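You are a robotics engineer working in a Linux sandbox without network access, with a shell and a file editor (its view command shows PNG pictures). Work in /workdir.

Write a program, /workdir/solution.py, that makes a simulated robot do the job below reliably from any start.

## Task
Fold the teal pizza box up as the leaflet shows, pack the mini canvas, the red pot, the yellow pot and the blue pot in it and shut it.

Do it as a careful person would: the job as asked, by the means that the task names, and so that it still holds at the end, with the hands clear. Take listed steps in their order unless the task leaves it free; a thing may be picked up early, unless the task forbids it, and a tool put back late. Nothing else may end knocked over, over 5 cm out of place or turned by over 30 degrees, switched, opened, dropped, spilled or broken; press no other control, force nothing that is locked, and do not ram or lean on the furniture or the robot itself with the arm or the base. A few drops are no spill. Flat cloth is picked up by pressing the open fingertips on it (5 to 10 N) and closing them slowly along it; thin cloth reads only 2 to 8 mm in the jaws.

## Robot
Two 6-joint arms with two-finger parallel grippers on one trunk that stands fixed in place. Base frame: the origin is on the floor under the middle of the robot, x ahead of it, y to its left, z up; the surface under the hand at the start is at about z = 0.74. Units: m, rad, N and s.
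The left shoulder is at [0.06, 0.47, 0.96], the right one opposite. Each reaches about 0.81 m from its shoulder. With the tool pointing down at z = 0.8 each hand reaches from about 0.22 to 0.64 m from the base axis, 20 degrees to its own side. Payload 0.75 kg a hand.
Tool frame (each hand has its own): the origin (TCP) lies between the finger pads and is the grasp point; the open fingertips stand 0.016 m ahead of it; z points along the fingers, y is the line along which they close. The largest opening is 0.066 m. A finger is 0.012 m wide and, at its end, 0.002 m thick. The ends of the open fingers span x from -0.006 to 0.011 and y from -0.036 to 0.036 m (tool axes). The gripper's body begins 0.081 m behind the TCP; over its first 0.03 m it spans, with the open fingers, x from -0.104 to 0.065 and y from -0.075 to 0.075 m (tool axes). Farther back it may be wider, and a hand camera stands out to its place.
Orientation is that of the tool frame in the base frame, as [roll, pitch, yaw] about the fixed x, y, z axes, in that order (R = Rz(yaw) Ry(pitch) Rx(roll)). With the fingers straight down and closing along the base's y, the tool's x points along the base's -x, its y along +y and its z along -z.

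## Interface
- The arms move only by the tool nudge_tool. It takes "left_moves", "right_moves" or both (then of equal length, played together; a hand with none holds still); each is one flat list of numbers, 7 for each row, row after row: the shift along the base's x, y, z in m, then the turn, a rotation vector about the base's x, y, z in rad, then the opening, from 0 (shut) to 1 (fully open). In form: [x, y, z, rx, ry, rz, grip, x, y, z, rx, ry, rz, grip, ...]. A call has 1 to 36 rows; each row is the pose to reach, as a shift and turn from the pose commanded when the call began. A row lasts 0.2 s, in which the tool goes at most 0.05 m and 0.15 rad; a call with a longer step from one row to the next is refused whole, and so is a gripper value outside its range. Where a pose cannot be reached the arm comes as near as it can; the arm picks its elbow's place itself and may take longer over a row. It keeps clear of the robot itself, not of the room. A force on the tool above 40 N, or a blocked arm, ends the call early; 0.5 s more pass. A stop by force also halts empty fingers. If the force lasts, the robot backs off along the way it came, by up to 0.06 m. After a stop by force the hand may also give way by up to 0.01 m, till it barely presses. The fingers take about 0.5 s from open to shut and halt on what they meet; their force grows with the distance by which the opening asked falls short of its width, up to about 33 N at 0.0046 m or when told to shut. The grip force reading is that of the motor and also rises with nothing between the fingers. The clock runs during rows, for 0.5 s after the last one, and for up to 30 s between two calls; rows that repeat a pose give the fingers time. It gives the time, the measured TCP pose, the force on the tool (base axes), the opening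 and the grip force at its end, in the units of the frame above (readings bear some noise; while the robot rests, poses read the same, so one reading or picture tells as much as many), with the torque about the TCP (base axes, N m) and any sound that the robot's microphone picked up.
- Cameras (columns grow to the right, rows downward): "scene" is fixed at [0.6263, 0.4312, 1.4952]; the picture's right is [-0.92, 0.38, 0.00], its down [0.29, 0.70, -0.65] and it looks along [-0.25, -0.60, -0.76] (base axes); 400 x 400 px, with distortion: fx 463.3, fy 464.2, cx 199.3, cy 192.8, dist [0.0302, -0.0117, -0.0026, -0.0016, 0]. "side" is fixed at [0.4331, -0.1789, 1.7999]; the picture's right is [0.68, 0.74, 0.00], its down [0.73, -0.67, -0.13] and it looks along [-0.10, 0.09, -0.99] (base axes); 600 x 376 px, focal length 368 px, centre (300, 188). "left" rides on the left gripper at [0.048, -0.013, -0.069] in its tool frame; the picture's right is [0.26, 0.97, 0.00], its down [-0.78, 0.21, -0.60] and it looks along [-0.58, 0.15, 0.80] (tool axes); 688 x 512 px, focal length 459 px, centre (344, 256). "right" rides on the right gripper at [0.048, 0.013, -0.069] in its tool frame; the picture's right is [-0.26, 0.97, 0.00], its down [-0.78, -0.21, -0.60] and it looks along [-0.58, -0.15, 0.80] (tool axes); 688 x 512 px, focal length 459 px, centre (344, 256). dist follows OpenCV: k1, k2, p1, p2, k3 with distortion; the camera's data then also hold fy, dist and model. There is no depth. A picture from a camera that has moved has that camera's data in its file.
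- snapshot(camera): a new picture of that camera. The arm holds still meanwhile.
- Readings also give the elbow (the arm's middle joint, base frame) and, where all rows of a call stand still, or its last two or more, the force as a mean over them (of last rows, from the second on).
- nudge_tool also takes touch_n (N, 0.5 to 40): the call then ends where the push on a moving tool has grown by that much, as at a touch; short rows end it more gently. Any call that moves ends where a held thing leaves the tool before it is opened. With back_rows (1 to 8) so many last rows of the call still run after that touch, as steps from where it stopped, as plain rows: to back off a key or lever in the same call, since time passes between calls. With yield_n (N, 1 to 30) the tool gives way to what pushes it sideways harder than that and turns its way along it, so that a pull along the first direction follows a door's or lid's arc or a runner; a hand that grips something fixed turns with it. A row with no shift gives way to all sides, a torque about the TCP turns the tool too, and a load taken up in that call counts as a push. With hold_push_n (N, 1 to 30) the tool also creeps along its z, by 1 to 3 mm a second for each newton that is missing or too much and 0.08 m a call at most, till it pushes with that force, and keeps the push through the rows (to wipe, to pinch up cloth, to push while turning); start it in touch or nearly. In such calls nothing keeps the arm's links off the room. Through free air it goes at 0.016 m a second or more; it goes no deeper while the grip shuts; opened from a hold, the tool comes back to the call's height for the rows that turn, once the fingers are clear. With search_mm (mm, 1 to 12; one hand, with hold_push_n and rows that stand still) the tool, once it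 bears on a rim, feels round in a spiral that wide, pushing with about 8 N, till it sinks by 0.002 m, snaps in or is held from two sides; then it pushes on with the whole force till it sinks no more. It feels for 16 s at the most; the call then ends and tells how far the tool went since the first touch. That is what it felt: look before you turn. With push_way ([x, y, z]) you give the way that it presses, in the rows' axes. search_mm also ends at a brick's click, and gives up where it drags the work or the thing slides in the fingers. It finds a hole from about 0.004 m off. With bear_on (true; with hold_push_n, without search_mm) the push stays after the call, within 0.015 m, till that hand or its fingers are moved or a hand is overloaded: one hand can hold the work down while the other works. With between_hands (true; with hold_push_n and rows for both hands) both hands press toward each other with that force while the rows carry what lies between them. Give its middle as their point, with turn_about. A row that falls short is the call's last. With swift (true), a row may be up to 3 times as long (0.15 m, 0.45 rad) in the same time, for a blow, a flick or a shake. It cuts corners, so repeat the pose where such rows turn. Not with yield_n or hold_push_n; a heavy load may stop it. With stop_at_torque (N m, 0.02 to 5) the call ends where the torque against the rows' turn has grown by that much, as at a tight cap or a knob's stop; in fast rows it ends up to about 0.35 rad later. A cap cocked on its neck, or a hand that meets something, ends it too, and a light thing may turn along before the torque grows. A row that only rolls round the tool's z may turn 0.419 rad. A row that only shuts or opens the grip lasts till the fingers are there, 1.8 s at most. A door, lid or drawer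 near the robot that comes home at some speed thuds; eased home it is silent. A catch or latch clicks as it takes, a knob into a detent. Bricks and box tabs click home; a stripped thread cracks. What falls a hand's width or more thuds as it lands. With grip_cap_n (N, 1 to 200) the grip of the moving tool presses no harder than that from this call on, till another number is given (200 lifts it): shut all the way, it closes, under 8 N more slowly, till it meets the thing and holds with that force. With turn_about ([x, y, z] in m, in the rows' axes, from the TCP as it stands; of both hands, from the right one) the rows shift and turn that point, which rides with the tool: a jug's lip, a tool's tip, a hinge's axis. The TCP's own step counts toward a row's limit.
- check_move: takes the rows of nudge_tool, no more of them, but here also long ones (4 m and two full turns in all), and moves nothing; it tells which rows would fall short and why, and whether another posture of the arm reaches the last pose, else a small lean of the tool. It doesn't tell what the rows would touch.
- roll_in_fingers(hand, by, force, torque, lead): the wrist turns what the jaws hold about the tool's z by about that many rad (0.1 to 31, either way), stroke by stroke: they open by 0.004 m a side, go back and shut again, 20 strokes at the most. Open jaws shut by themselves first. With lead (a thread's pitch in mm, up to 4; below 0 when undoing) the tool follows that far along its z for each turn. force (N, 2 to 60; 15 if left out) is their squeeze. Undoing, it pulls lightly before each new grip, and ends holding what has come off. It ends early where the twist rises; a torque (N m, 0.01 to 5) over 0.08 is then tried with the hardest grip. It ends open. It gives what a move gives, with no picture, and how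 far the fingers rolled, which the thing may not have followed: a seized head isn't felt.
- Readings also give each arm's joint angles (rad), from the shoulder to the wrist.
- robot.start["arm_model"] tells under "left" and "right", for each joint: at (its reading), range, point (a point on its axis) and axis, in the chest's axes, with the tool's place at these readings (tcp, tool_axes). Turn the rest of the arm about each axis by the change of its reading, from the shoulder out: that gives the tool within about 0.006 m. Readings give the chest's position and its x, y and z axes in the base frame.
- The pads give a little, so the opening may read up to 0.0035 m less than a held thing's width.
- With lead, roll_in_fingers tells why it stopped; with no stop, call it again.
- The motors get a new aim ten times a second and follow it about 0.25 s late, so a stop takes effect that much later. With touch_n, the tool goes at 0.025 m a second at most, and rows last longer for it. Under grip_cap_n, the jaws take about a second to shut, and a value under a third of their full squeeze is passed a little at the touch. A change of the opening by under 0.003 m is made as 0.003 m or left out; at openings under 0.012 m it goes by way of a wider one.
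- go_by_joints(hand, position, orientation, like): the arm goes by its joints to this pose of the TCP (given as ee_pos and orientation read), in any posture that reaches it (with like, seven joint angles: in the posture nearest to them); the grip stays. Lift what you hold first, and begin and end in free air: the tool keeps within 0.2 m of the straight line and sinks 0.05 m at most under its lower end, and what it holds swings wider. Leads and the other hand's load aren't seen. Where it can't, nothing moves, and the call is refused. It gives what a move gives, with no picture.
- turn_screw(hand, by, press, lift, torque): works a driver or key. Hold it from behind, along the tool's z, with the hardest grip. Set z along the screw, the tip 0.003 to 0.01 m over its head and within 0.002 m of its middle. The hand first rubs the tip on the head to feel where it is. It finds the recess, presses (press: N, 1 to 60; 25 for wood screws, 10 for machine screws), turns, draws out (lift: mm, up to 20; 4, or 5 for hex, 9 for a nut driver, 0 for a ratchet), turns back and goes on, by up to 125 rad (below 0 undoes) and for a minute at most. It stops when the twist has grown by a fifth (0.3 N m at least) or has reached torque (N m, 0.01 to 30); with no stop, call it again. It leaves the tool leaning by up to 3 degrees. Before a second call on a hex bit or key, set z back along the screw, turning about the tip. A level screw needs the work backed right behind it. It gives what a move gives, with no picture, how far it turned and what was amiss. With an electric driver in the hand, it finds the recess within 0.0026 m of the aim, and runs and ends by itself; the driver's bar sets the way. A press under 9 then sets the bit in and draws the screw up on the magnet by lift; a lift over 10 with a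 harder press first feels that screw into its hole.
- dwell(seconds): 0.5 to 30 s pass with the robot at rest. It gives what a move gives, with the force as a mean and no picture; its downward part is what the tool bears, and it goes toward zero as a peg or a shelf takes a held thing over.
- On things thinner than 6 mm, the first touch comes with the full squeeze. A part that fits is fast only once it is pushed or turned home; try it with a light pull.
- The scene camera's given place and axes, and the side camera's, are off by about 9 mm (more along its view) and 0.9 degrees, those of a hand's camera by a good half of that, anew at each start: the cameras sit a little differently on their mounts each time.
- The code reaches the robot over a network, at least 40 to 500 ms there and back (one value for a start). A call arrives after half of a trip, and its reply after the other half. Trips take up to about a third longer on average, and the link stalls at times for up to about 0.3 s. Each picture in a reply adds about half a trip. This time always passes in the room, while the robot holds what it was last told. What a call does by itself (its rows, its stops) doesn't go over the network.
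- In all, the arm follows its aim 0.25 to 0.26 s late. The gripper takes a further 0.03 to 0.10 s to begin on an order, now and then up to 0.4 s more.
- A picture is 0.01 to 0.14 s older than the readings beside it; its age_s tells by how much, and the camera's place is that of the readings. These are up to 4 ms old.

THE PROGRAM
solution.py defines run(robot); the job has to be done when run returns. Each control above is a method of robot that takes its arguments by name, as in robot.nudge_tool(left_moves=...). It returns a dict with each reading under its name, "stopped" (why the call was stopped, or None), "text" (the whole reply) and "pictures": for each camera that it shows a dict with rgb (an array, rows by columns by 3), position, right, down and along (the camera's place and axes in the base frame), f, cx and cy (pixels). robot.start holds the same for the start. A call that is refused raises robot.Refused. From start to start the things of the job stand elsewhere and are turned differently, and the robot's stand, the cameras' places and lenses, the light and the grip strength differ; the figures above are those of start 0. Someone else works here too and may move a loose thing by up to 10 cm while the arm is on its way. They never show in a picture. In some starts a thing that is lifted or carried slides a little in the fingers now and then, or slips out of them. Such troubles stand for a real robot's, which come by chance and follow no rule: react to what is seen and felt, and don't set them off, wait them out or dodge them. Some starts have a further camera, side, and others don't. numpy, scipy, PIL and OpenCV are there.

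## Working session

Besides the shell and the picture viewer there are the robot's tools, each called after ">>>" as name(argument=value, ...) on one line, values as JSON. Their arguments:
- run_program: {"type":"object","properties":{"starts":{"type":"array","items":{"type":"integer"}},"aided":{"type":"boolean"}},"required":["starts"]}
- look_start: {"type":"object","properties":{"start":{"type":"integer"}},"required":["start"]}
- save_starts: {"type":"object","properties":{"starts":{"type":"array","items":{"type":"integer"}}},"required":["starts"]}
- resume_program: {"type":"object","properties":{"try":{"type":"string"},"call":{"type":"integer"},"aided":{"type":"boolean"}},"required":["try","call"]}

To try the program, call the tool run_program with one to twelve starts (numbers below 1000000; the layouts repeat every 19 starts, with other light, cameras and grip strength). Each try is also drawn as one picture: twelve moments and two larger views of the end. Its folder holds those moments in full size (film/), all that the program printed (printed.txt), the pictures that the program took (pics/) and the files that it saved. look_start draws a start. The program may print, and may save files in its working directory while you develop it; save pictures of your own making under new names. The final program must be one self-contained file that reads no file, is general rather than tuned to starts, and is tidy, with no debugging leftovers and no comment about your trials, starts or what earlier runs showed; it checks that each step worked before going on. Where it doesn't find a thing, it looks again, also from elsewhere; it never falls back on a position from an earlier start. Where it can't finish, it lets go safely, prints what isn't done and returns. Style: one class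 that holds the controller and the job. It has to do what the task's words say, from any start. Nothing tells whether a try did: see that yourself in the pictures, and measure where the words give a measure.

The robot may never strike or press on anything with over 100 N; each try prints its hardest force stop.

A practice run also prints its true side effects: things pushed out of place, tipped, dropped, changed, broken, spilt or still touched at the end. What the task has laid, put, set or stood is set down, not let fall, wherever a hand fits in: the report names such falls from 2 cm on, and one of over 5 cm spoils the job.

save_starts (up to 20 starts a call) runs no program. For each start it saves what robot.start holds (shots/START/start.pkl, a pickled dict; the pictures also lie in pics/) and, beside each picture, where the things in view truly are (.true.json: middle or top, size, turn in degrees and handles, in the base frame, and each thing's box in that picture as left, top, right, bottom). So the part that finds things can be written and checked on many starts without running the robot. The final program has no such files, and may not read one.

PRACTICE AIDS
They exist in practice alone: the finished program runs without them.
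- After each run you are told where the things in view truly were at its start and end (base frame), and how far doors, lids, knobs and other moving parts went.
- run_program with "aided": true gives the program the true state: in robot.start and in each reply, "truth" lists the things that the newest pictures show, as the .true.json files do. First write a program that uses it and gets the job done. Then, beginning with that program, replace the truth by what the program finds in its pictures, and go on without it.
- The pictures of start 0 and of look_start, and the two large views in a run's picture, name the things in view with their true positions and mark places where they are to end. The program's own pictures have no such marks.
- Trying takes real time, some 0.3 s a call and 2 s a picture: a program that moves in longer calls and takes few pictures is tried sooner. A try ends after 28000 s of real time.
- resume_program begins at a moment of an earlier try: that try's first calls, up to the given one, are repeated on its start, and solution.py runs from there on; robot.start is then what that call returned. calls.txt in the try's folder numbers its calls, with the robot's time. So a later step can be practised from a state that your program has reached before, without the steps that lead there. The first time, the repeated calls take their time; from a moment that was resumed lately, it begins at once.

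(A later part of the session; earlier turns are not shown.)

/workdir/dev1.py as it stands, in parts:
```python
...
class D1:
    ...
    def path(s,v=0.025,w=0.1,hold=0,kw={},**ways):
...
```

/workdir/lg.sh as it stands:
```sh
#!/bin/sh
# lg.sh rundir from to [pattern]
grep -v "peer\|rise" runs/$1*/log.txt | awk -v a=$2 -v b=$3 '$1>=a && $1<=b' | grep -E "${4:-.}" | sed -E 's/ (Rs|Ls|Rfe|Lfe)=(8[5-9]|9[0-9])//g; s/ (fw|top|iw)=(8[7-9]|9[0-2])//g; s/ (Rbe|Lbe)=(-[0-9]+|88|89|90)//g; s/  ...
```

```bash
cd /workdir && ls runs/093_start1030/pics | tail -24 | tr '\n' ' '; echo; ls runs/093_start1032/pics | tail -24| tr '\n' ' '; cat mos.py; cat rep.py | head -40
```

```text
786_scene.json 786_scene.png 789_right.json 789_right.png 794_left.json 794_left.png 805_right.json 805_right.png 808_left.json 808_left.png 838_right.json 838_right.png 841_left.json 841_left.png 846_scene.json 846_scene.png 849_right.json 849_right.png 854_left.json 854_left.png 865_right.json 865_right.png 868_left.json 868_left.png 
823_right.json 823_right.png 826_left.json 826_left.png 831_scene.json 831_scene.png 834_right.json 834_right.png 839_left.json 839_left.png 866_right.json 866_right.png 869_left.json 869_left.png 874_scene.json 874_scene.png 877_right.json 877_right.png 882_left.json 882_left.png 893_right.json 893_right.png 896_left.json 896_left.png from flatfit import *
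out=pickle.load(open('v/cal17.pkl','rb')); bp=boxpose(truth(17))
acc=0;W=0
sc=4;ext=(-150,150,-215,375)
for h,r,x,s,sd,m in out:
    p=adj(r['pictures'][h],x); im=rect(p,bp,sc,ext,0.7428).astype(np.float32)
    q=dict(p); q['rgb']=(~m).astype(np.float32); q['rgb'][:3]=0;q['rgb'][-3:]=0;q['rgb'][:,:3]=0;q['rgb'][:,-3:]=0
    w=rect(q,bp,sc,ext,0.7428)>0.99
    xs=np.arange(ext[0],ext[1],1/sc)/1000; ys=np.arange(ext[3],ext[2],-1/sc)/1000
    X,Y=np.meshgrid(xs,ys); c=Rz(-bp[2])@(p['position']-[bp[0],bp[1],.743]); a=Rz(-bp[2])@p['along']
    w=w*((X-c[0])*a[0]+(Y-c[1])*a[1]-c[2]*a[2]>0.02)*(c[2]/((X-c[0])**2+(Y-c[1])**2+c[2]**2))**4
    acc=acc+im*w[...,None]; W=W+w
acc=acc+acc[:,::-1];W=W+W[:,::-1]
M=np.clip(acc/(W[...,None]+1e-9)*1.6,0,255).astype(np.uint8)[:,600:]
M=np.ascontiguousarray(M)
for y in range(-210,371,10):
    v=(375-y)*4; cv2.putText(M,str(y),(2,v+4),0,0.4,(255,255,0),1)
    for x in range(10,150,10): M[v-1:v+1,x*4-1:x*4+1]=(255,255,255) if x%50 else (255,0,0)
save('a',np.hstack([M[:790],M[700:1490],M[1570:]]))
from jd import *
np.set_printoptions(precision=1,suppress=True,linewidth=200)
def rep(st,draw=()):
    V=load(63,st); s=Off(); k=[i for i,v in enumerate(V) if v['camera']=='scene'][-1]
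    s.mean,s.cov=V[k+1]['mean'].copy(),V[k+1]['cov'].copy(); tb=truebox(V[-1]['truth']); I=[]; o=''; t=time.time()
    for i,d in enumerate(V[k+1:k+17]):
        v=s.mk(d); o+=' '+d['camera'][0]
        if 1: a=s.absorb_fingers(v); o+=f"F{s.last_fit.share*10:.0f}"
        a=s.absorb(v); f=s.last_fit; o+=f"{'+' if a else '-'}"+(f"{f.matched}/{f.share*10:.0f}/{f.surprise:.0f}" if f else '')
        if i in draw: I.append(s.draw(v))
    m=s.mean[BOX]; print(st,o,f'{time.time()-t:.0f}s\n   box err',m[:2]-tb[:2],round(wrap(m[5]-tb[2]),1),'cam',s.mean[9:15],s.mean[24:30],'base',s.mean[6:9],s.mean[21:24])
    return s,I
if __name__=='__main__':
    I=[]
    for st in (19,20,21,22,23,26,29,31,32,33):
        s,J=rep(st,(1,15)); I+=J
    ut.save('a',ut.tile([cv2.resize(i,None,fx=.55,fy=.55,interpolation=cv2.INTER_AREA) for i in I],4))
```

```bash
cd /workdir && cat > tl.py <<'E'
import sys,glob,cv2,numpy as np,os
d=sys.argv[1]; fs=sorted(glob.glob(f'runs/{d}/pics/*.png')); a,b=int(sys.argv[2]),int(sys.argv[3]); cols=int(sys.argv[4]) if len(sys.argv)>4 else 3
fs=fs[a:b or None]; I=[]
for f in fs:
    im=cv2.imread(f); im=(255*(im/255)**.65).astype(np.uint8); w=1500//cols; im=cv2.resize(im,(w,w*512//688),interpolation=cv2.INTER_AREA); cv2.putText(im,os.path.basename(f),(5,18),0,.6,(0,255,255),2); I.append(im)
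while len(I)%cols: I.append(I[0]*0)
cv2.imwrite('v/a.png',np.vstack([np.hstack(I[i:i+cols]) for i in range(0,len(I),cols)]))
E
python tl.py 093_start1030 -27 -15 3; cp v/a.png v/b.png; ls runs/093_start1032/pics/*.png | tail -32 | xargs -n1 basename | tr '\n' ' '
```

```text
661_left.png 666_right.png 668_right.png 683_left.png 688_right.png 693_left.png 696_left.png 698_left.png 710_left.png 713_left.png 719_right.png 722_left.png 733_right.png 736_left.png 764_right.png 767_left.png 778_right.png 781_left.png 809_right.png 812_left.png 823_right.png 826_left.png 831_scene.png 834_right.png 839_left.png 866_right.png 869_left.png 874_scene.png 877_right.png 882_left.png 893_right.png 896_left.png 
```

View /workdir/v/b.png

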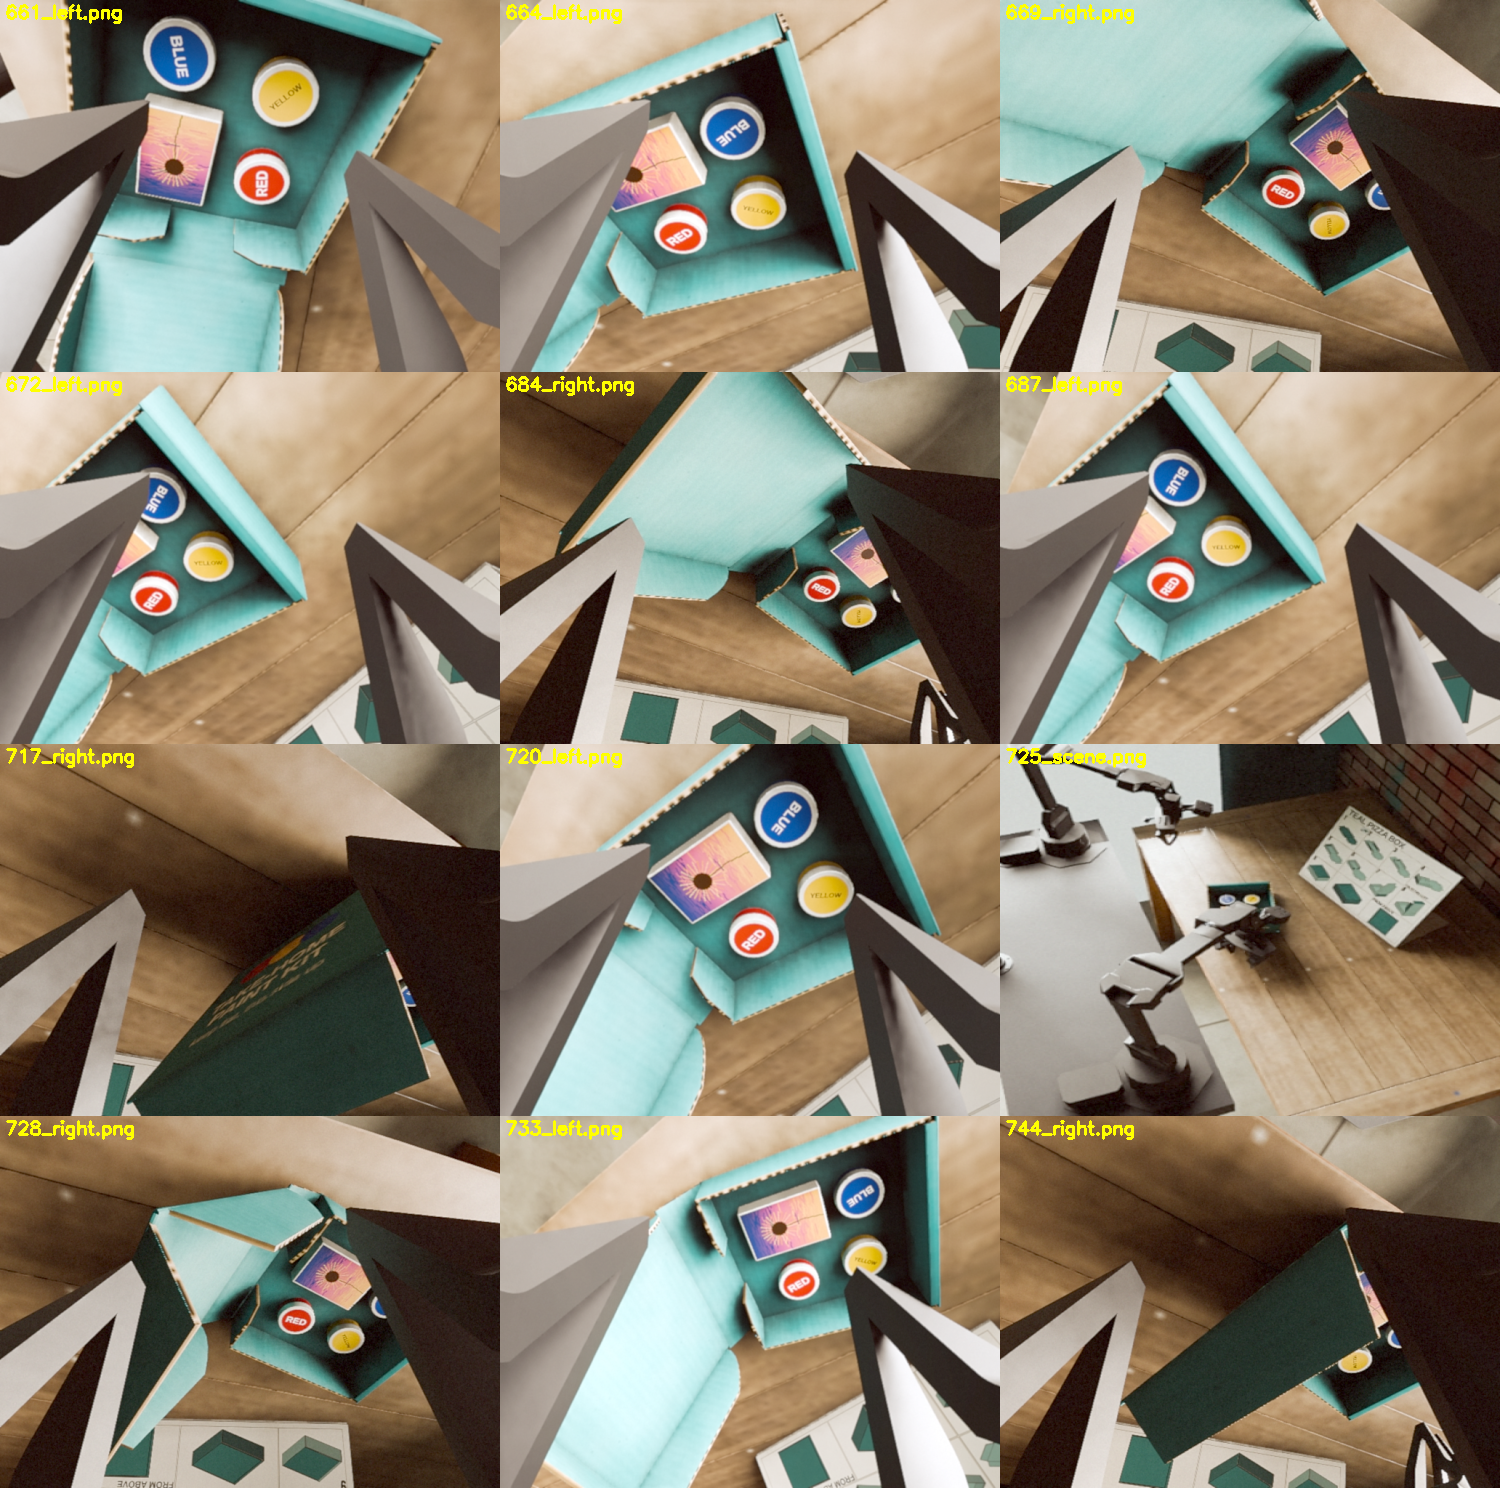

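```bash
cd /workdir && dt(){ awk -v a=$2 -v b=$3 '$1>=a-1 && $1<=b {if(p) printf "%s:%s%.1f ", $1, ($4=="nudge_tool"?"":substr($4,1,2)), $2-p; p=$2}' runs/093_start$1/calls.txt; echo; echo; }; dt 1030 633 720; dt 1032 680 760; dt 1035 636 666; dt 1024 636 667; grep -n " m bring_lid_over\| m tuck_flap\| m shut" runs/089_start180/log.txt | cut -c1-220; ls runs/093_start1030/film runs/093_start1032/film
```

```text
633:sn0.1 634:1.9 635:1.5 636:3.3 637:2.8 638:2.7 639:2.3 640:6.1 641:2.1 642:2.1 643:1.3 644:1.2 645:2.0 646:1.3 647:1.1 648:1.4 649:1.5 650:1.5 651:2.9 652:1.3 653:1.4 654:1.0 655:2.9 656:1.5 657:1.3 658:1.1 659:2.2 660:1.8 661:1.0 662:sn0.1 663:2.2 664:0.9 665:sn0.2 666:5.7 667:1.9 668:1.1 669:2.2 670:sn0.1 671:2.2 672:0.9 673:sn0.2 674:1.1 675:2.1 676:2.1 677:0.9 678:sn0.2 679:9.5 680:1.3 681:0.9 682:2.3 683:2.1 684:3.7 685:2.1 686:1.6 687:1.6 688:0.8 689:sn0.2 690:2.6 691:0.9 692:sn0.1 693:1.9 694:1.6 695:3.3 696:2.7 697:2.7 698:2.3 699:6.1 700:2.2 701:2.1 702:1.2 703:1.3 704:2.0 705:1.3 706:1.2 707:1.5 708:1.5 709:2.0 710:1.5 711:1.2 712:1.1 713:go0.9 714:2.5 715:1.4 716:1.3 717:1.1 718:go0.9 719:2.8 720:2.9 

680:sn0.3 681:1.8 682:1.4 683:3.5 684:2.7 685:2.6 686:2.2 687:6.0 688:2.0 689:2.0 690:1.5 691:1.1 692:1.9 693:1.2 694:1.1 695:1.4 696:1.2 697:1.1 698:go0.8 699:2.0 700:1.2 701:1.2 702:1.0 703:go0.8 704:2.6 705:1.8 706:0.8 707:sn0.1 708:2.1 709:0.8 710:sn0.1 711:7.0 712:1.2 713:0.9 714:2.6 715:2.0 716:3.0 717:2.0 718:1.6 719:2.2 720:0.8 721:sn0.1 722:2.5 723:0.9 724:sn0.1 725:1.8 726:1.4 727:3.3 728:2.6 729:2.7 730:2.2 731:6.0 732:2.0 733:2.0 734:1.3 735:1.2 736:1.8 737:1.2 738:1.4 739:1.4 740:1.2 741:1.0 742:go0.9 743:2.0 744:1.2 745:1.2 746:1.0 747:go0.8 748:2.6 749:1.6 750:0.8 751:sn0.1 752:2.1 753:0.8 754:sn0.0 755:5.9 756:1.2 757:0.8 758:2.6 759:2.0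 760:3.1 

636:sn0.1 637:1.8 638:1.4 639:3.2 640:2.6 641:2.6 642:2.2 643:6.1 644:2.0 645:1.9 646:1.2 647:1.2 648:1.8 649:1.4 650:1.0 651:2.2 652:1.4 653:dw7.6 654:2.6 655:1.0 656:2.6 657:2.6 658:0.8 659:sn0.0 660:1.1 661:2.0 662:2.6 663:0.8 664:sn0.1 665:5.3 666:2.6 

636:0.9 637:sn0.2 638:1.9 639:1.5 640:3.3 641:2.7 642:2.7 643:2.3 644:6.1 645:2.0 646:2.1 647:1.5 648:1.2 649:1.9 650:1.3 651:1.3 652:2.3 653:1.4 654:dw7.7 655:2.7 656:1.1 657:2.7 658:2.7 659:0.9 660:sn0.1 661:1.2 662:2.1 663:2.7 664:0.9 665:sn0.1 666:5.6 667:2.7 

515:658   m bring_lid_over:1990 l[  3 -74  51] e[ 3 -1 -1] o0.0/12 | 387,-11,165 Rs=90 Ls=89 Rfe=90 Lfe=90 fw=90 top=86 iw=93 Rw=87 flap=69
516:660   m bring_lid_over:1996 l[  3 -73  51] e[ 3  0 -1] o0.0/12 r[  1 312  46] e[1 2 2] o65.9/0 | 387,-11,165 Rs=90 Ls=89 Rfe=90 Lfe=90 fw=90 top=86 iw=93 Lw=86 flap=69
517:661   m bring_lid_over:1997 l[  3 -73  52] e[3 0 0] o0.0/12 r[  2  75 137] e[ 2 -1 -1] o37.8/0 | 387,-11,165 Rfe=90 Lfe=90 fw=90 top=86 iw=93 bw=90 lid=20 Rw=87 Lw=86 flap=68
518:662   m bring_lid_over:1998 l[  3 -74  51] e[ 3 -1 -1] o0.0/12 r[ 0 20 99] e[ 0 -1 -1] o0.0/21 | 387,-11,165 Rfe=90 Lfe=90 fw=90 top=86 iw=93 bw=90 lid=58 Rw=88 Lw=87 flap=68
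519:663   m bring_lid_over:1999 l[   0 -121   76] e[0 1 0] o0.0/12 | 387,-11,165 Rfe=90 Lfe=90 fw=90 top=86 iw=93 bw=90 lid=58 Rw=88 Lw=87 flap=68
520:664   m tuck_flap:2009 l[  3 -99  83] e[3 9 1] o0.0/12 r[-1 14 89] e[-1  0  0] o0.0/22 | 387,-11,165 Rfe=90 Lfe=90 fw=90 top=86 iw=93 bw=90 lid=65 Rw=88 Lw=87 flap=68
521:665   m tuck_flap:2009 l[  1 -91  79] e[ 1  0 -1] o0.0/12 r[-1 14 89] e[-1 -1  0] o0.0/21 | 387,-10,165 Rfe=90 Lfe=90 fw=90 top=86 iw=93 bw=90 lid=65 Rw=88 Lw=87 flap=78
522:666   m tuck_flap:2009 l[  0 -62  59] e[0 3 1] o0.0/12 r[-1 14 86] e[-1  0 -1] o0.0/21 | 387,-12,164 Rfe=90 Lfe=90 fw=89 top=86 iw=93 bw=88 lid=70 Rw=88 Lw=87 flap=113
523:667   m tuck_flap:2009 l[  3 -68  55] e[ 3  2 -3] o0.0/12 r[-1  8 76] e[-1 -1  4] o0.0/21 | 387,-12,165 Rfe=90 Lfe=90 fw=89 top=86 iw=93 bw=90 lid=75 Rw=88 Lw=88 flap=119
524:668   m tuck_flap:2009 l[  2 -80  56] e[ 2  0 -2] o0.0/12 r[ 0  6 65] e[ 0 -1  3] o0.0/21 | 387,-12,165 Rfe=90 Lfe=90 fw=89 top=86 iw=93 bw=90 lid=83 Rw=88 Lw=88 flap=104
525:669   m tuck_flap:2015 l[   2 -140   90] e[2 0 0] o0.0/12 | 387,-12,165 Rs=90 Ls=89 fw=89 top=86 iw=93 bw=88 lid=87 Rw=88 Lw=88 flap=91
526:670   m shut:2035 r[ 0 10 51] e[ 0  4 -3] o0.0/21 | 387,-12,165 Rs=90 Ls=90 Lbe=90 fw=90 top=86 iw=93 bw=88 lid=94 Rw=88 Lw=88
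528:672   m shut:2037 r[  2   7 113] e[ 2  0 -2] o0.0/21 | 387,-12,165 Rfe=90 Lfe=90 fw=89 top=86 iw=93 bw=88 lid=94 Rw=88 Lw=88 flap=85
runs/093_start1030/film:
00_0s.png
01_54s.png
02_112s.png
03_180s.png
04_287s.png
05_446s.png
06_736s.png
07_871s.png
08_954s.png
09_1156s.png
10_1358s.png
11_1549s.png

runs/093_start1032/film:
00_0s.png
01_50s.png
02_105s.png
03_175s.png
04_274s.png
05_424s.png
06_688s.png
07_852s.png
08_963s.png
09_1071s.png
10_1318s.png
11_1526s.png
```

```bash
cd /workdir && python tl.py 093_start1032 -22 -10 3
```

```text
(no output)
```

View /workdir/v/a.png

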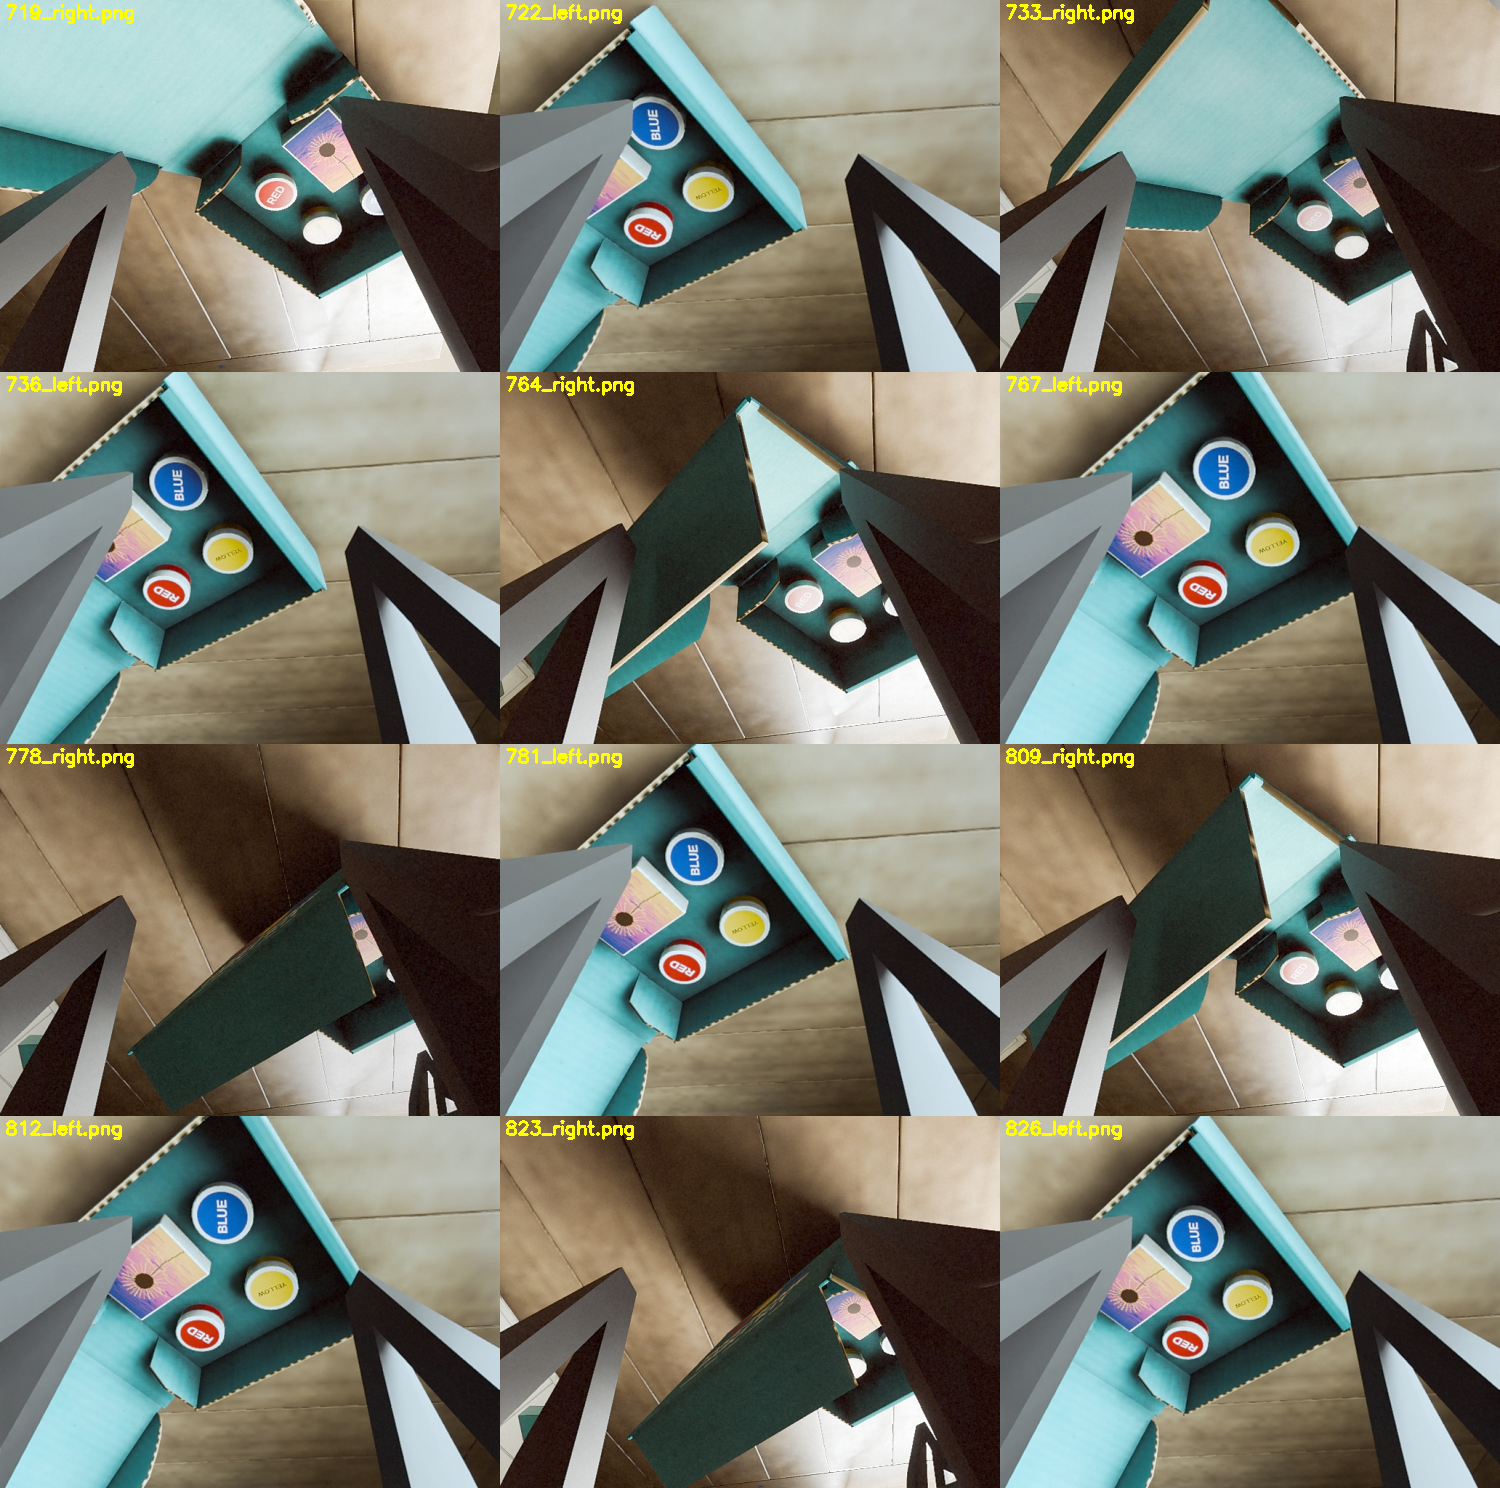

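```bash
cd /workdir && sed -n 1868,1958p job.py; sed -n 470,500p job.py
```

```text
            self.drop_front()
        raise Setback('a back ear does not stay in')

    def lid_angle(self):
        """How far the lid has come up from the table; 180 is shut."""
        return self.angle('back wall') + self.angle('lid')

    def watch_lid(self):
        """Look at the lid from above, while the left hand holds the box."""
        self.park('right')
        self.slacken(LID_CREASES, 4)
        target = self.on_panel('lid', shift(250 * Y), {})[:3, 3]
        self.track_box(self.view('scene'), self.peer('right', target, self.box_place()[2] - 150, 170))

    def take_panel(self, name, grip):
        """Bring the right jaws over a panel's edge and shut them on it."""
        aim = Aim(self.on_panel(name, grip, {}), OPEN)
        self.glide('right', aim._replace(pose=aim.pose @ shift(-BACK_OFF * Z)))
        self.move('right', aim)
        self.settle('right')
        self.clamp('right', aim, name, 3, 25)

    def swing(self, name, grip, crease, top, rest):
        """With a panel in the right jaws, turn a crease far over, let it take a set and let go."""
        def arc(start, end):
            angles = np.linspace(start, end, int(abs(end - start) / 8) + 2)
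            return [Aim(self.on_panel(name, grip, {crease: angle})) for angle in angles]

        self.move('right', *arc(self.angle(crease), top), turn=8)
        self.pause(7)
        held = self.width('right') > 0.9
        self.move('right', *arc(top, rest + 8), turn=8)
        self.move('right', Aim(self.goal('right'), 34), wait=1)
        self.move('right', Aim(self.goal('right') @ shift(-BACK_OFF * Z)))
        self.expect({crease: rest}, 5 if held else 25)
        if not held:
            raise Setback(f'the {name} has slipped from the jaws')

    def take_box(self):
        if not self.arms['left'].busy:
            self.inspect(('right', 0, 90, -120, 170), ('left', 0, -80, 130, 130))
            self.grab_front()

    def raise_lid(self):
        """Tip the box up to get hold of the flap, and swing the back wall and the lid upright."""
        self.take_box()
        self.carry_box(FOR_LID)
        self.carry_box(FOR_LID, np.clip(34 - self.angle('back wall'), 0, 34))
        self.expect({'back wall': self.angle('back wall') - 2, 'lid': -1}, 2)
        self.watch_lid()
        self.take_panel('flap', FLAP_GRIP)
        ways, tipped, angle = {'left': [], 'right': []}, self.tipped(), self.angle('back wall')
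        for part in np.linspace(0, 1, 7)[1:]:
            ways['left'].append(self.lead_box(laid(FOR_LID), tipped * (1 - part)))
            self.mean[CREASE['back wall']] = angle + (50 - angle) * part
            ways['right'].append(Aim(self.on_panel('flap', FLAP_GRIP, {})))
        self.move_both(ways, step=15, turn=4)
        self.swing('flap', FLAP_GRIP, 'back wall', 100, 38)
        self.expect({'lid': 0, 'flap': 0}, 4)
        self.watch_lid()
        if self.lid_angle() < 20:
            raise Setback('the lid does not stay up')

    def fold_wings(self):
        """Clamp each wing slantwise from the lid's free end, so that the hand can swing it far over."""
        self.take_box()
        self.carry_box(FOR_LID, np.clip(53 - self.lid_angle(), 0, 30))
        for _ in range(3):
            self.watch_lid()
            wings = [name for name in ('right wing', 'left wing') if self.angle(name) < 80]
            if not wings:
                return
            for name in wings:
                x = PANELS[name].outward[0]
                grip = jaws((x * (WING_HINGE + 24), 271, 0), -heading(90 - 32 * x), -x * Z)
                self.take_panel(name, grip)
                self.swing(name, grip, name, 152, 86)
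                self.expect({'flap': -19}, 8)
        raise Setback('a wing does not stay up')

    def fold_flap(self):
        self.take_box()
        self.carry_box(FOR_LID)
        for _ in range(3):
            self.watch_lid()
            if self.angle('flap') > 50:
                return
            self.take_panel('flap', FLAP_GRIP)
            self.swing('flap', FLAP_GRIP, 'flap', 120, 70)
        raise Setback('the flap does not stay up')

# Between these places the lid swings past the robot's pillar without touching it.
DETOUR = (395, -240, 25), (395, -240, 92)
# The part of the room that is table however the robot stands to it.
SURELY_TABLE = [(285, -430), (285, -12), (595, 250), (680, 165), (680, -120), (400, -430)]
# The part of it in which a hand that presses on the blank keeps off the leaflet.
PRESSABLE = [(285, -420), (285, -12), (500, 165), (570, 165), (570, -230), (390, -420)]
# Views that cover the table: the hand, the point it looks at and the way it looks.
OUTLOOKS = [('left', 480, 300, -100), ('left', 310, 300, -70), ('left', 520, -20, -60), ('left', 500, 290, 0),
            ('left', 640, 150, -10), ('left', 400, 380, 20), ('left', 400, 60, -70), ('left', 250, 340, -130),
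            ('right', 550, -70, 10), ('left', 520, 130, -20), ('right', 400, -180, -30)]
# Points on the small panels, where a fingertip can steer the flat blank.
HANDLES = np.array([(side * x, y, 0.0) for side in (-1, 1) for x, y in (
    (45, -175), (112, -118), (112, -60), (112, 0), (112, 60), (112, 118), (35, 117), (103, 240), (40, 336))])

FRONT_EDGE = -93 * Y
FLAP_GRIP = jaws(328 * Y, -Y, Z)
BACK_OFF, OVER_WALL, OVER_THINGS = 80.0, 62.0, 33.0
# The area round the open lid in which a hand can't get down to the table.
BESIDE_LID = np.mgrid[-150:151:15, 120:331:15, 0:1].reshape(3, -1).T
# A point at which a hand may set a thing down, looking that way; the lower its cost, the better.
Target = namedtuple('Target', 'cost hand point look')
# How the lid may stand once it has been pushed over: sprung back, ajar or shut.
LID_CREASES = 'back wall', 'lid', 'flap'
LID_STATES = [{'back wall': wall, 'lid': lid, 'flap': flap}
              for wall, lid, flap in ((54, 10, 70), (54, 50, 72), (82, 60, 60), (84, 78, 88), (88, 93, 86))]
# Where in the box each thing goes, clear of the walls by the width of a finger.
BERTHS = {'mini canvas': (27, 30), 'red pot': (-36, 36), 'yellow pot': (-34, -38), 'blue pot': (34, -42)}


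class Setback(Exception):
    """A move or a step did not go as planned; it may be tried again."""
```

```bash
cd /workdir && for s in 089_start1000 089_start178 089_start179 089_start180 089_start181 089_start182 089_start183 089_start184 089_start185 089_start186 089_start187 089_start188; do echo $s $(grep -E "STEP (10|11|15) " runs/$s/log.txt | grep -oE "(Rw|Lw|flap)=[-0-9]+|(Rw|Lw)[-+][0-9]+|STEP [0-9]+" | tr '\n' ' '); done; n=$(grep "STEP 9 " runs/089_start180/log.txt | cut -d' ' -f1); m=$(grep "STEP 11 " runs/089_start180/log.txt | cut -d' ' -f1); W=190 ./lg.sh 089_start180 $n $m
```

```text
089_start1000 STEP 10 flap=-20 STEP 11 flap=70 STEP 15 Rw=87 flap=70
089_start178 STEP 10 flap=-14 STEP 11 flap=70 STEP 15 Rw=88 flap=70
089_start179 STEP 10 flap=-18 STEP 11 flap=69 STEP 15 Rw=85 flap=69
089_start180 STEP 10 flap=-20 STEP 11 flap=69 STEP 15 Rw=87 flap=69 Rw+7
089_start181 STEP 10 flap=-19 STEP 11 flap=70 STEP 15 Rw=86 flap=70
089_start182 STEP 10 flap=-19 STEP 11 flap=68 STEP 15 Rw=87 flap=68
089_start183 STEP 10 flap=-21 STEP 11 flap=70 STEP 15 flap=70
089_start184 STEP 10 flap=-21 STEP 11 flap=70 STEP 15 Rw=87 flap=70
089_start185 STEP 10 flap=-22 STEP 11 flap=69 STEP 15 Rw=87 flap=69
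089_start186 STEP 10 STEP 11 flap=69 STEP 15 Rw=87 flap=69
089_start187 STEP 10 flap=-22 STEP 11 flap=70 STEP 15 Rw=87
089_start188 STEP 10 flap=-13 STEP 11 flap=69 STEP 15 Rw=86 flap=69
480 v 53 scene 171 e(-2,4,1.3,t0) 
480 v 53 right 192 e(1,4,0.6,t0) 
480 STEP 9 raising the lid t=885 wall=1734 cpu=23 | 374,-15,163 Lbe=87 iw=94 e(1,4,0.6,t0) 
481 carry_box:1830 l[7 -86 17] e[7 2 -5] o8.6/21 | 376,-9,164 t15 iw=94
487 v 55 scene 131 e(5,4,-0.3,t1) 
487 v 55 right 205 e(5,4,0.2,t1) 
489 take_panel:1868 l[9 -86 17] e[9 2 -5] o8.6/21 r[119 239 108] e[-1 1 4] o65.9/0 | 375,-9,164 t15 iw=94
491 clamp:1443 l[9 -86 17] e[9 2 -5] o8.6/21 r[121 237 102] e[1 -1 -2] o1.8/33 | 375,-9,164 t15 iw=94 lid=-3
492 swing:1878 l[10 -85 17] e[10 3 -5] o8.6/20 r[77 233 111] e[2 0 -1] o2.2/33 | 371,-9,162 t15 iw=94 lid=-2 Rw=146 flap=-36
493 pause:swing | 371,-9,162 t15 iw=94 lid=-2 Rw=147 flap=-36
494 swing:1881 l[9 -84 18] e[9 4 -4] o8.6/21 r[95 225 122] e[1 1 -1] o1.8/33 | 373,-10,163 t15 iw=94 lid=-3 Rw=92 flap=-18
495 swing:1882 l[9 -84 18] e[9 4 -4] o8.6/21 r[95 226 122] e[1 1 -1] o33.8/0 | 373,-10,163 t15 iw=94 lid=-3 Rw=87 flap=-18
496 swing:1883 l[9 -84 18] e[9 4 -4] o8.6/20 r[91 256 193] e[0 0 -3] o33.8/0 | 373,-10,163 t15 iw=94 lid=-3 Rw=87 flap=-18
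498 take_panel:1868 l[9 -84 18] e[9 4 -4] o8.6/20 r[-92 242 103] e[0 2 0] o65.9/0 | 373,-10,163 t15 iw=94 lid=-3 flap=-18
500 clamp:1443 l[9 -84 18] e[9 4 -4] o8.6/20 r[-92 239 103] e[0 -2 0] o1.8/33 | 373,-10,163 t15 iw=94 lid=-2 Lw=2 flap=-18
501 swing:1878 l[9 -84 19] e[9 4 -3] o8.6/20 r[-50 237 109] e[-3 3 -3] o2.2/33 | 375,-11,165 t15 iw=94 lid=-4 Lw=145 flap=-38
502 pause:swing | 376,-11,165 t15 iw=94 lid=-4 Lw=146 flap=-37
503 swing:1881 l[9 -83 20] e[9 4 -2] o8.6/20 r[-66 227 123] e[0 1 1] o1.8/33 | 376,-11,165 t14 iw=94 lid=-2 Lw=92 flap=-20
504 swing:1882 l[9 -83 20] e[9 4 -2] o8.6/21 r[-67 228 122] e[0 1 -1] o33.8/0 | 376,-11,165 t15 iw=94 lid=-2 Lw=86 flap=-20
505 swing:1883 l[9 -83 20] e[9 4 -2] o8.6/21 r[-63 260 193] e[0 2 -4] o33.8/0 | 375,-11,165 t15 iw=94 lid=-2 Lw=86 flap=-20
511 v 57 scene 94 e(4,6,-0.7,t1) 
511 v 57 right 156 e(4,6,-0.8,t1) flap-9
511 STEP 10 folding the wings t=956 wall=1902 cpu=24 | 375,-11,165 t15 Lbe=87 iw=94 flap=-20 e(4,6,-0.8,t1) flap-9
512 carry_box:1830 l[1 -89 18] e[1 -1 -4] o8.6/20 | 383,-12,165 Lbe=87 iw=94 bw=37
518 v 59 scene 198 e(1,3,-0.2,t0) 
518 v 59 right 147 e(1,2,0.4,t0) 
520 take_panel:1868 l[1 -89 18] e[1 -1 -4] o8.6/20 r[4 287 136] e[1 1 0] o65.9/0 | 383,-12,165 iw=94 lid=-2 Rw=87 flap=-20
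521 clamp:1443 l[1 -89 18] e[1 -1 -4] o8.6/20 r[2 286 136] e[-2 -1 0] o1.8/33 | 383,-12,165 iw=94 lid=-2 Rw=87 flap=-21
522 swing:1878 l[1 -88 17] e[2 0 -5] o8.6/21 r[5 263 137] e[1 -1 -1] o1.8/33 | 382,-13,165 iw=94 Rw=87 Lw=86 flap=117
523 pause:swing | 382,-13,165 iw=94 Rw=87 Lw=86 flap=117
524 swing:1881 l[1 -88 18] e[1 0 -4] o8.6/20 r[4 269 145] e[0 -2 1] o1.8/33 | 382,-14,165 iw=94 Rw=87 Lw=86 flap=77
525 swing:1882 l[1 -88 18] e[1 0 -4] o8.6/20 r[4 270 145] e[0 -1 0] o33.8/0 | 382,-14,165 iw=94 Rw=87 Lw=86 flap=69
526 swing:1883 l[1 -88 18] e[1 0 -4] o8.6/20 r[4 240 218] e[0 0 0] o33.8/0 | 382,-14,165 iw=94 Lw=86 flap=69
532 v 61 scene 208 e(2,4,0.3,t0) flap-5
532 v 61 right 124 e(2,3,0.2,t0) flap-5
532 STEP 11 folding the flap t=998 wall=2000 cpu=25 | 382,-14,165 Lbe=87 iw=94 flap=69 e(2,3,0.2,t0) flap-5
```

```bash
cd /workdir && for s in 1030 1032 1035 1024; do ls runs/093_start$s/pics/*.png | xargs -n1 basename | sed 's/.png//; s/_right/R/; s/_left/L/; s/_scene/S/' | tail -n +45 | tr '\n' ' '; echo; grep dwell runs/093_start$s/calls.txt | awk '{printf "%s(%s) ",$1,$2}'; echo; echo; done; cat runs/093_start1030/pics/684_right.json
```

```text
377L 428R 433L 465R 470L 473R 476L 486S 489R 502S 505R 509S 512R 534S 537R 541S 544R 556S 559R 565R 568L 573L 576L 578L 590L 594L 597L 600L 602L 614L 617L 620L 623L 625L 638L 641L 644L 647L 649L 661L 664L 669R 672L 684R 687L 717R 720L 725S 728R 733L 744R 747L 778R 781L 786S 789R 794L 805R 808L 838R 841L 846S 849R 854L 865R 868L 
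218(375.4) 225(396.4) 272(499.3) 281(531.3) 319(600.7) 397(750.4) 406(782.9) 446(859.8) 468(905.6) 477(934.3) 499(978.7) 

316L 330R 335L 338L 373R 379L 384R 389L 412R 418L 469R 474L 506R 511L 514R 517L 528S 531R 544S 547R 551S 554R 576S 579R 583S 586R 598S 601R 607R 610L 615L 618L 620L 631L 634L 637L 641L 643L 655L 658L 661L 666R 668R 683L 688R 693L 696L 698L 710L 713L 719R 722L 733R 736L 764R 767L 778R 781L 809R 812L 823R 826L 831S 834R 839L 866R 869L 874S 877R 882L 893R 896L 
256(413.4) 263(433.2) 311(534.8) 320(567.0) 358(634.2) 436(783.6) 445(815.9) 486(890.8) 508(935.2) 517(963.2) 539(1006.0) 

339L 345R 350L 372R 378L 431R 436L 466R 471L 476R 479L 490S 493R 506S 509R 513S 516R 537S 540R 544S 547R 559S 562R 568R 571L 576L 579L 581L 593L 597L 600L 603L 605L 617L 620L 623L 626L 628L 641L 644L 647L 650L 652L 664L 667L 672R 675L 687R 690L 714R 719L 
219(372.4) 226(392.5) 274(490.6) 283(522.1) 320(586.4) 398(734.0) 407(764.3) 450(841.7) 471(883.6) 480(911.3) 502(953.3) 653(1179.4) 

406L 438R 443L 446R 449L 460S 463R 476S 479R 483S 486R 508S 511R 515S 518R 530S 533R 536S 539R 551R 554L 563S 566R 574R 577L 582L 585L 587L 597L 601L 604L 607L 609L 620L 623L 626L 629L 631L 644L 647L 650L 653L 655L 666L 669L 674R 677L 688R 691L 715R 720L 
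195(343.3) 202(363.7) 247(466.5) 256(499.1) 294(568.0) 370(720.1) 379(753.2) 420(832.3) 442(878.9) 451(907.7) 473(951.2) 654(1238.1) 

{"position": [0.2368, -0.2478, 1.0446], "right": [-0.4508, 0.8913, 0.0483], "down": [0.7269, 0.3352, 0.5994], "along": [0.5181, 0.3053, -0.799], "f": 458.8, "cx": 344.0, "cy": 256.0, "age_s": 0.037}
```

```bash
cd /workdir && cat > tl2.py <<'E'
import sys,glob,cv2,numpy as np,os
cols=int(sys.argv[1]); I=[]
for a in sys.argv[2:]:
    d,n=a.split(':'); f=glob.glob(f'runs/*{d}/pics/{n}_*.png')[-1]
    im=cv2.imread(f); im=(255*(im/255)**.6).astype(np.uint8); w=1600//cols; im=cv2.resize(im,(w,w*512//688),interpolation=cv2.INTER_AREA); cv2.putText(im,a,(5,18),0,.6,(0,255,255),2); I.append(im)
while len(I)%cols: I.append(I[0]*0)
cv2.imwrite('v/a.png',np.vstack([np.hstack(I[i:i+cols]) for i in range(0,len(I),cols)]))
E
python tl2.py 4 1030:537 1030:559 1030:565 1030:684 1032:579 1032:601 1032:607 1032:733 1035:540 1035:562 1035:568 1035:687
```

```text
(no output)
```

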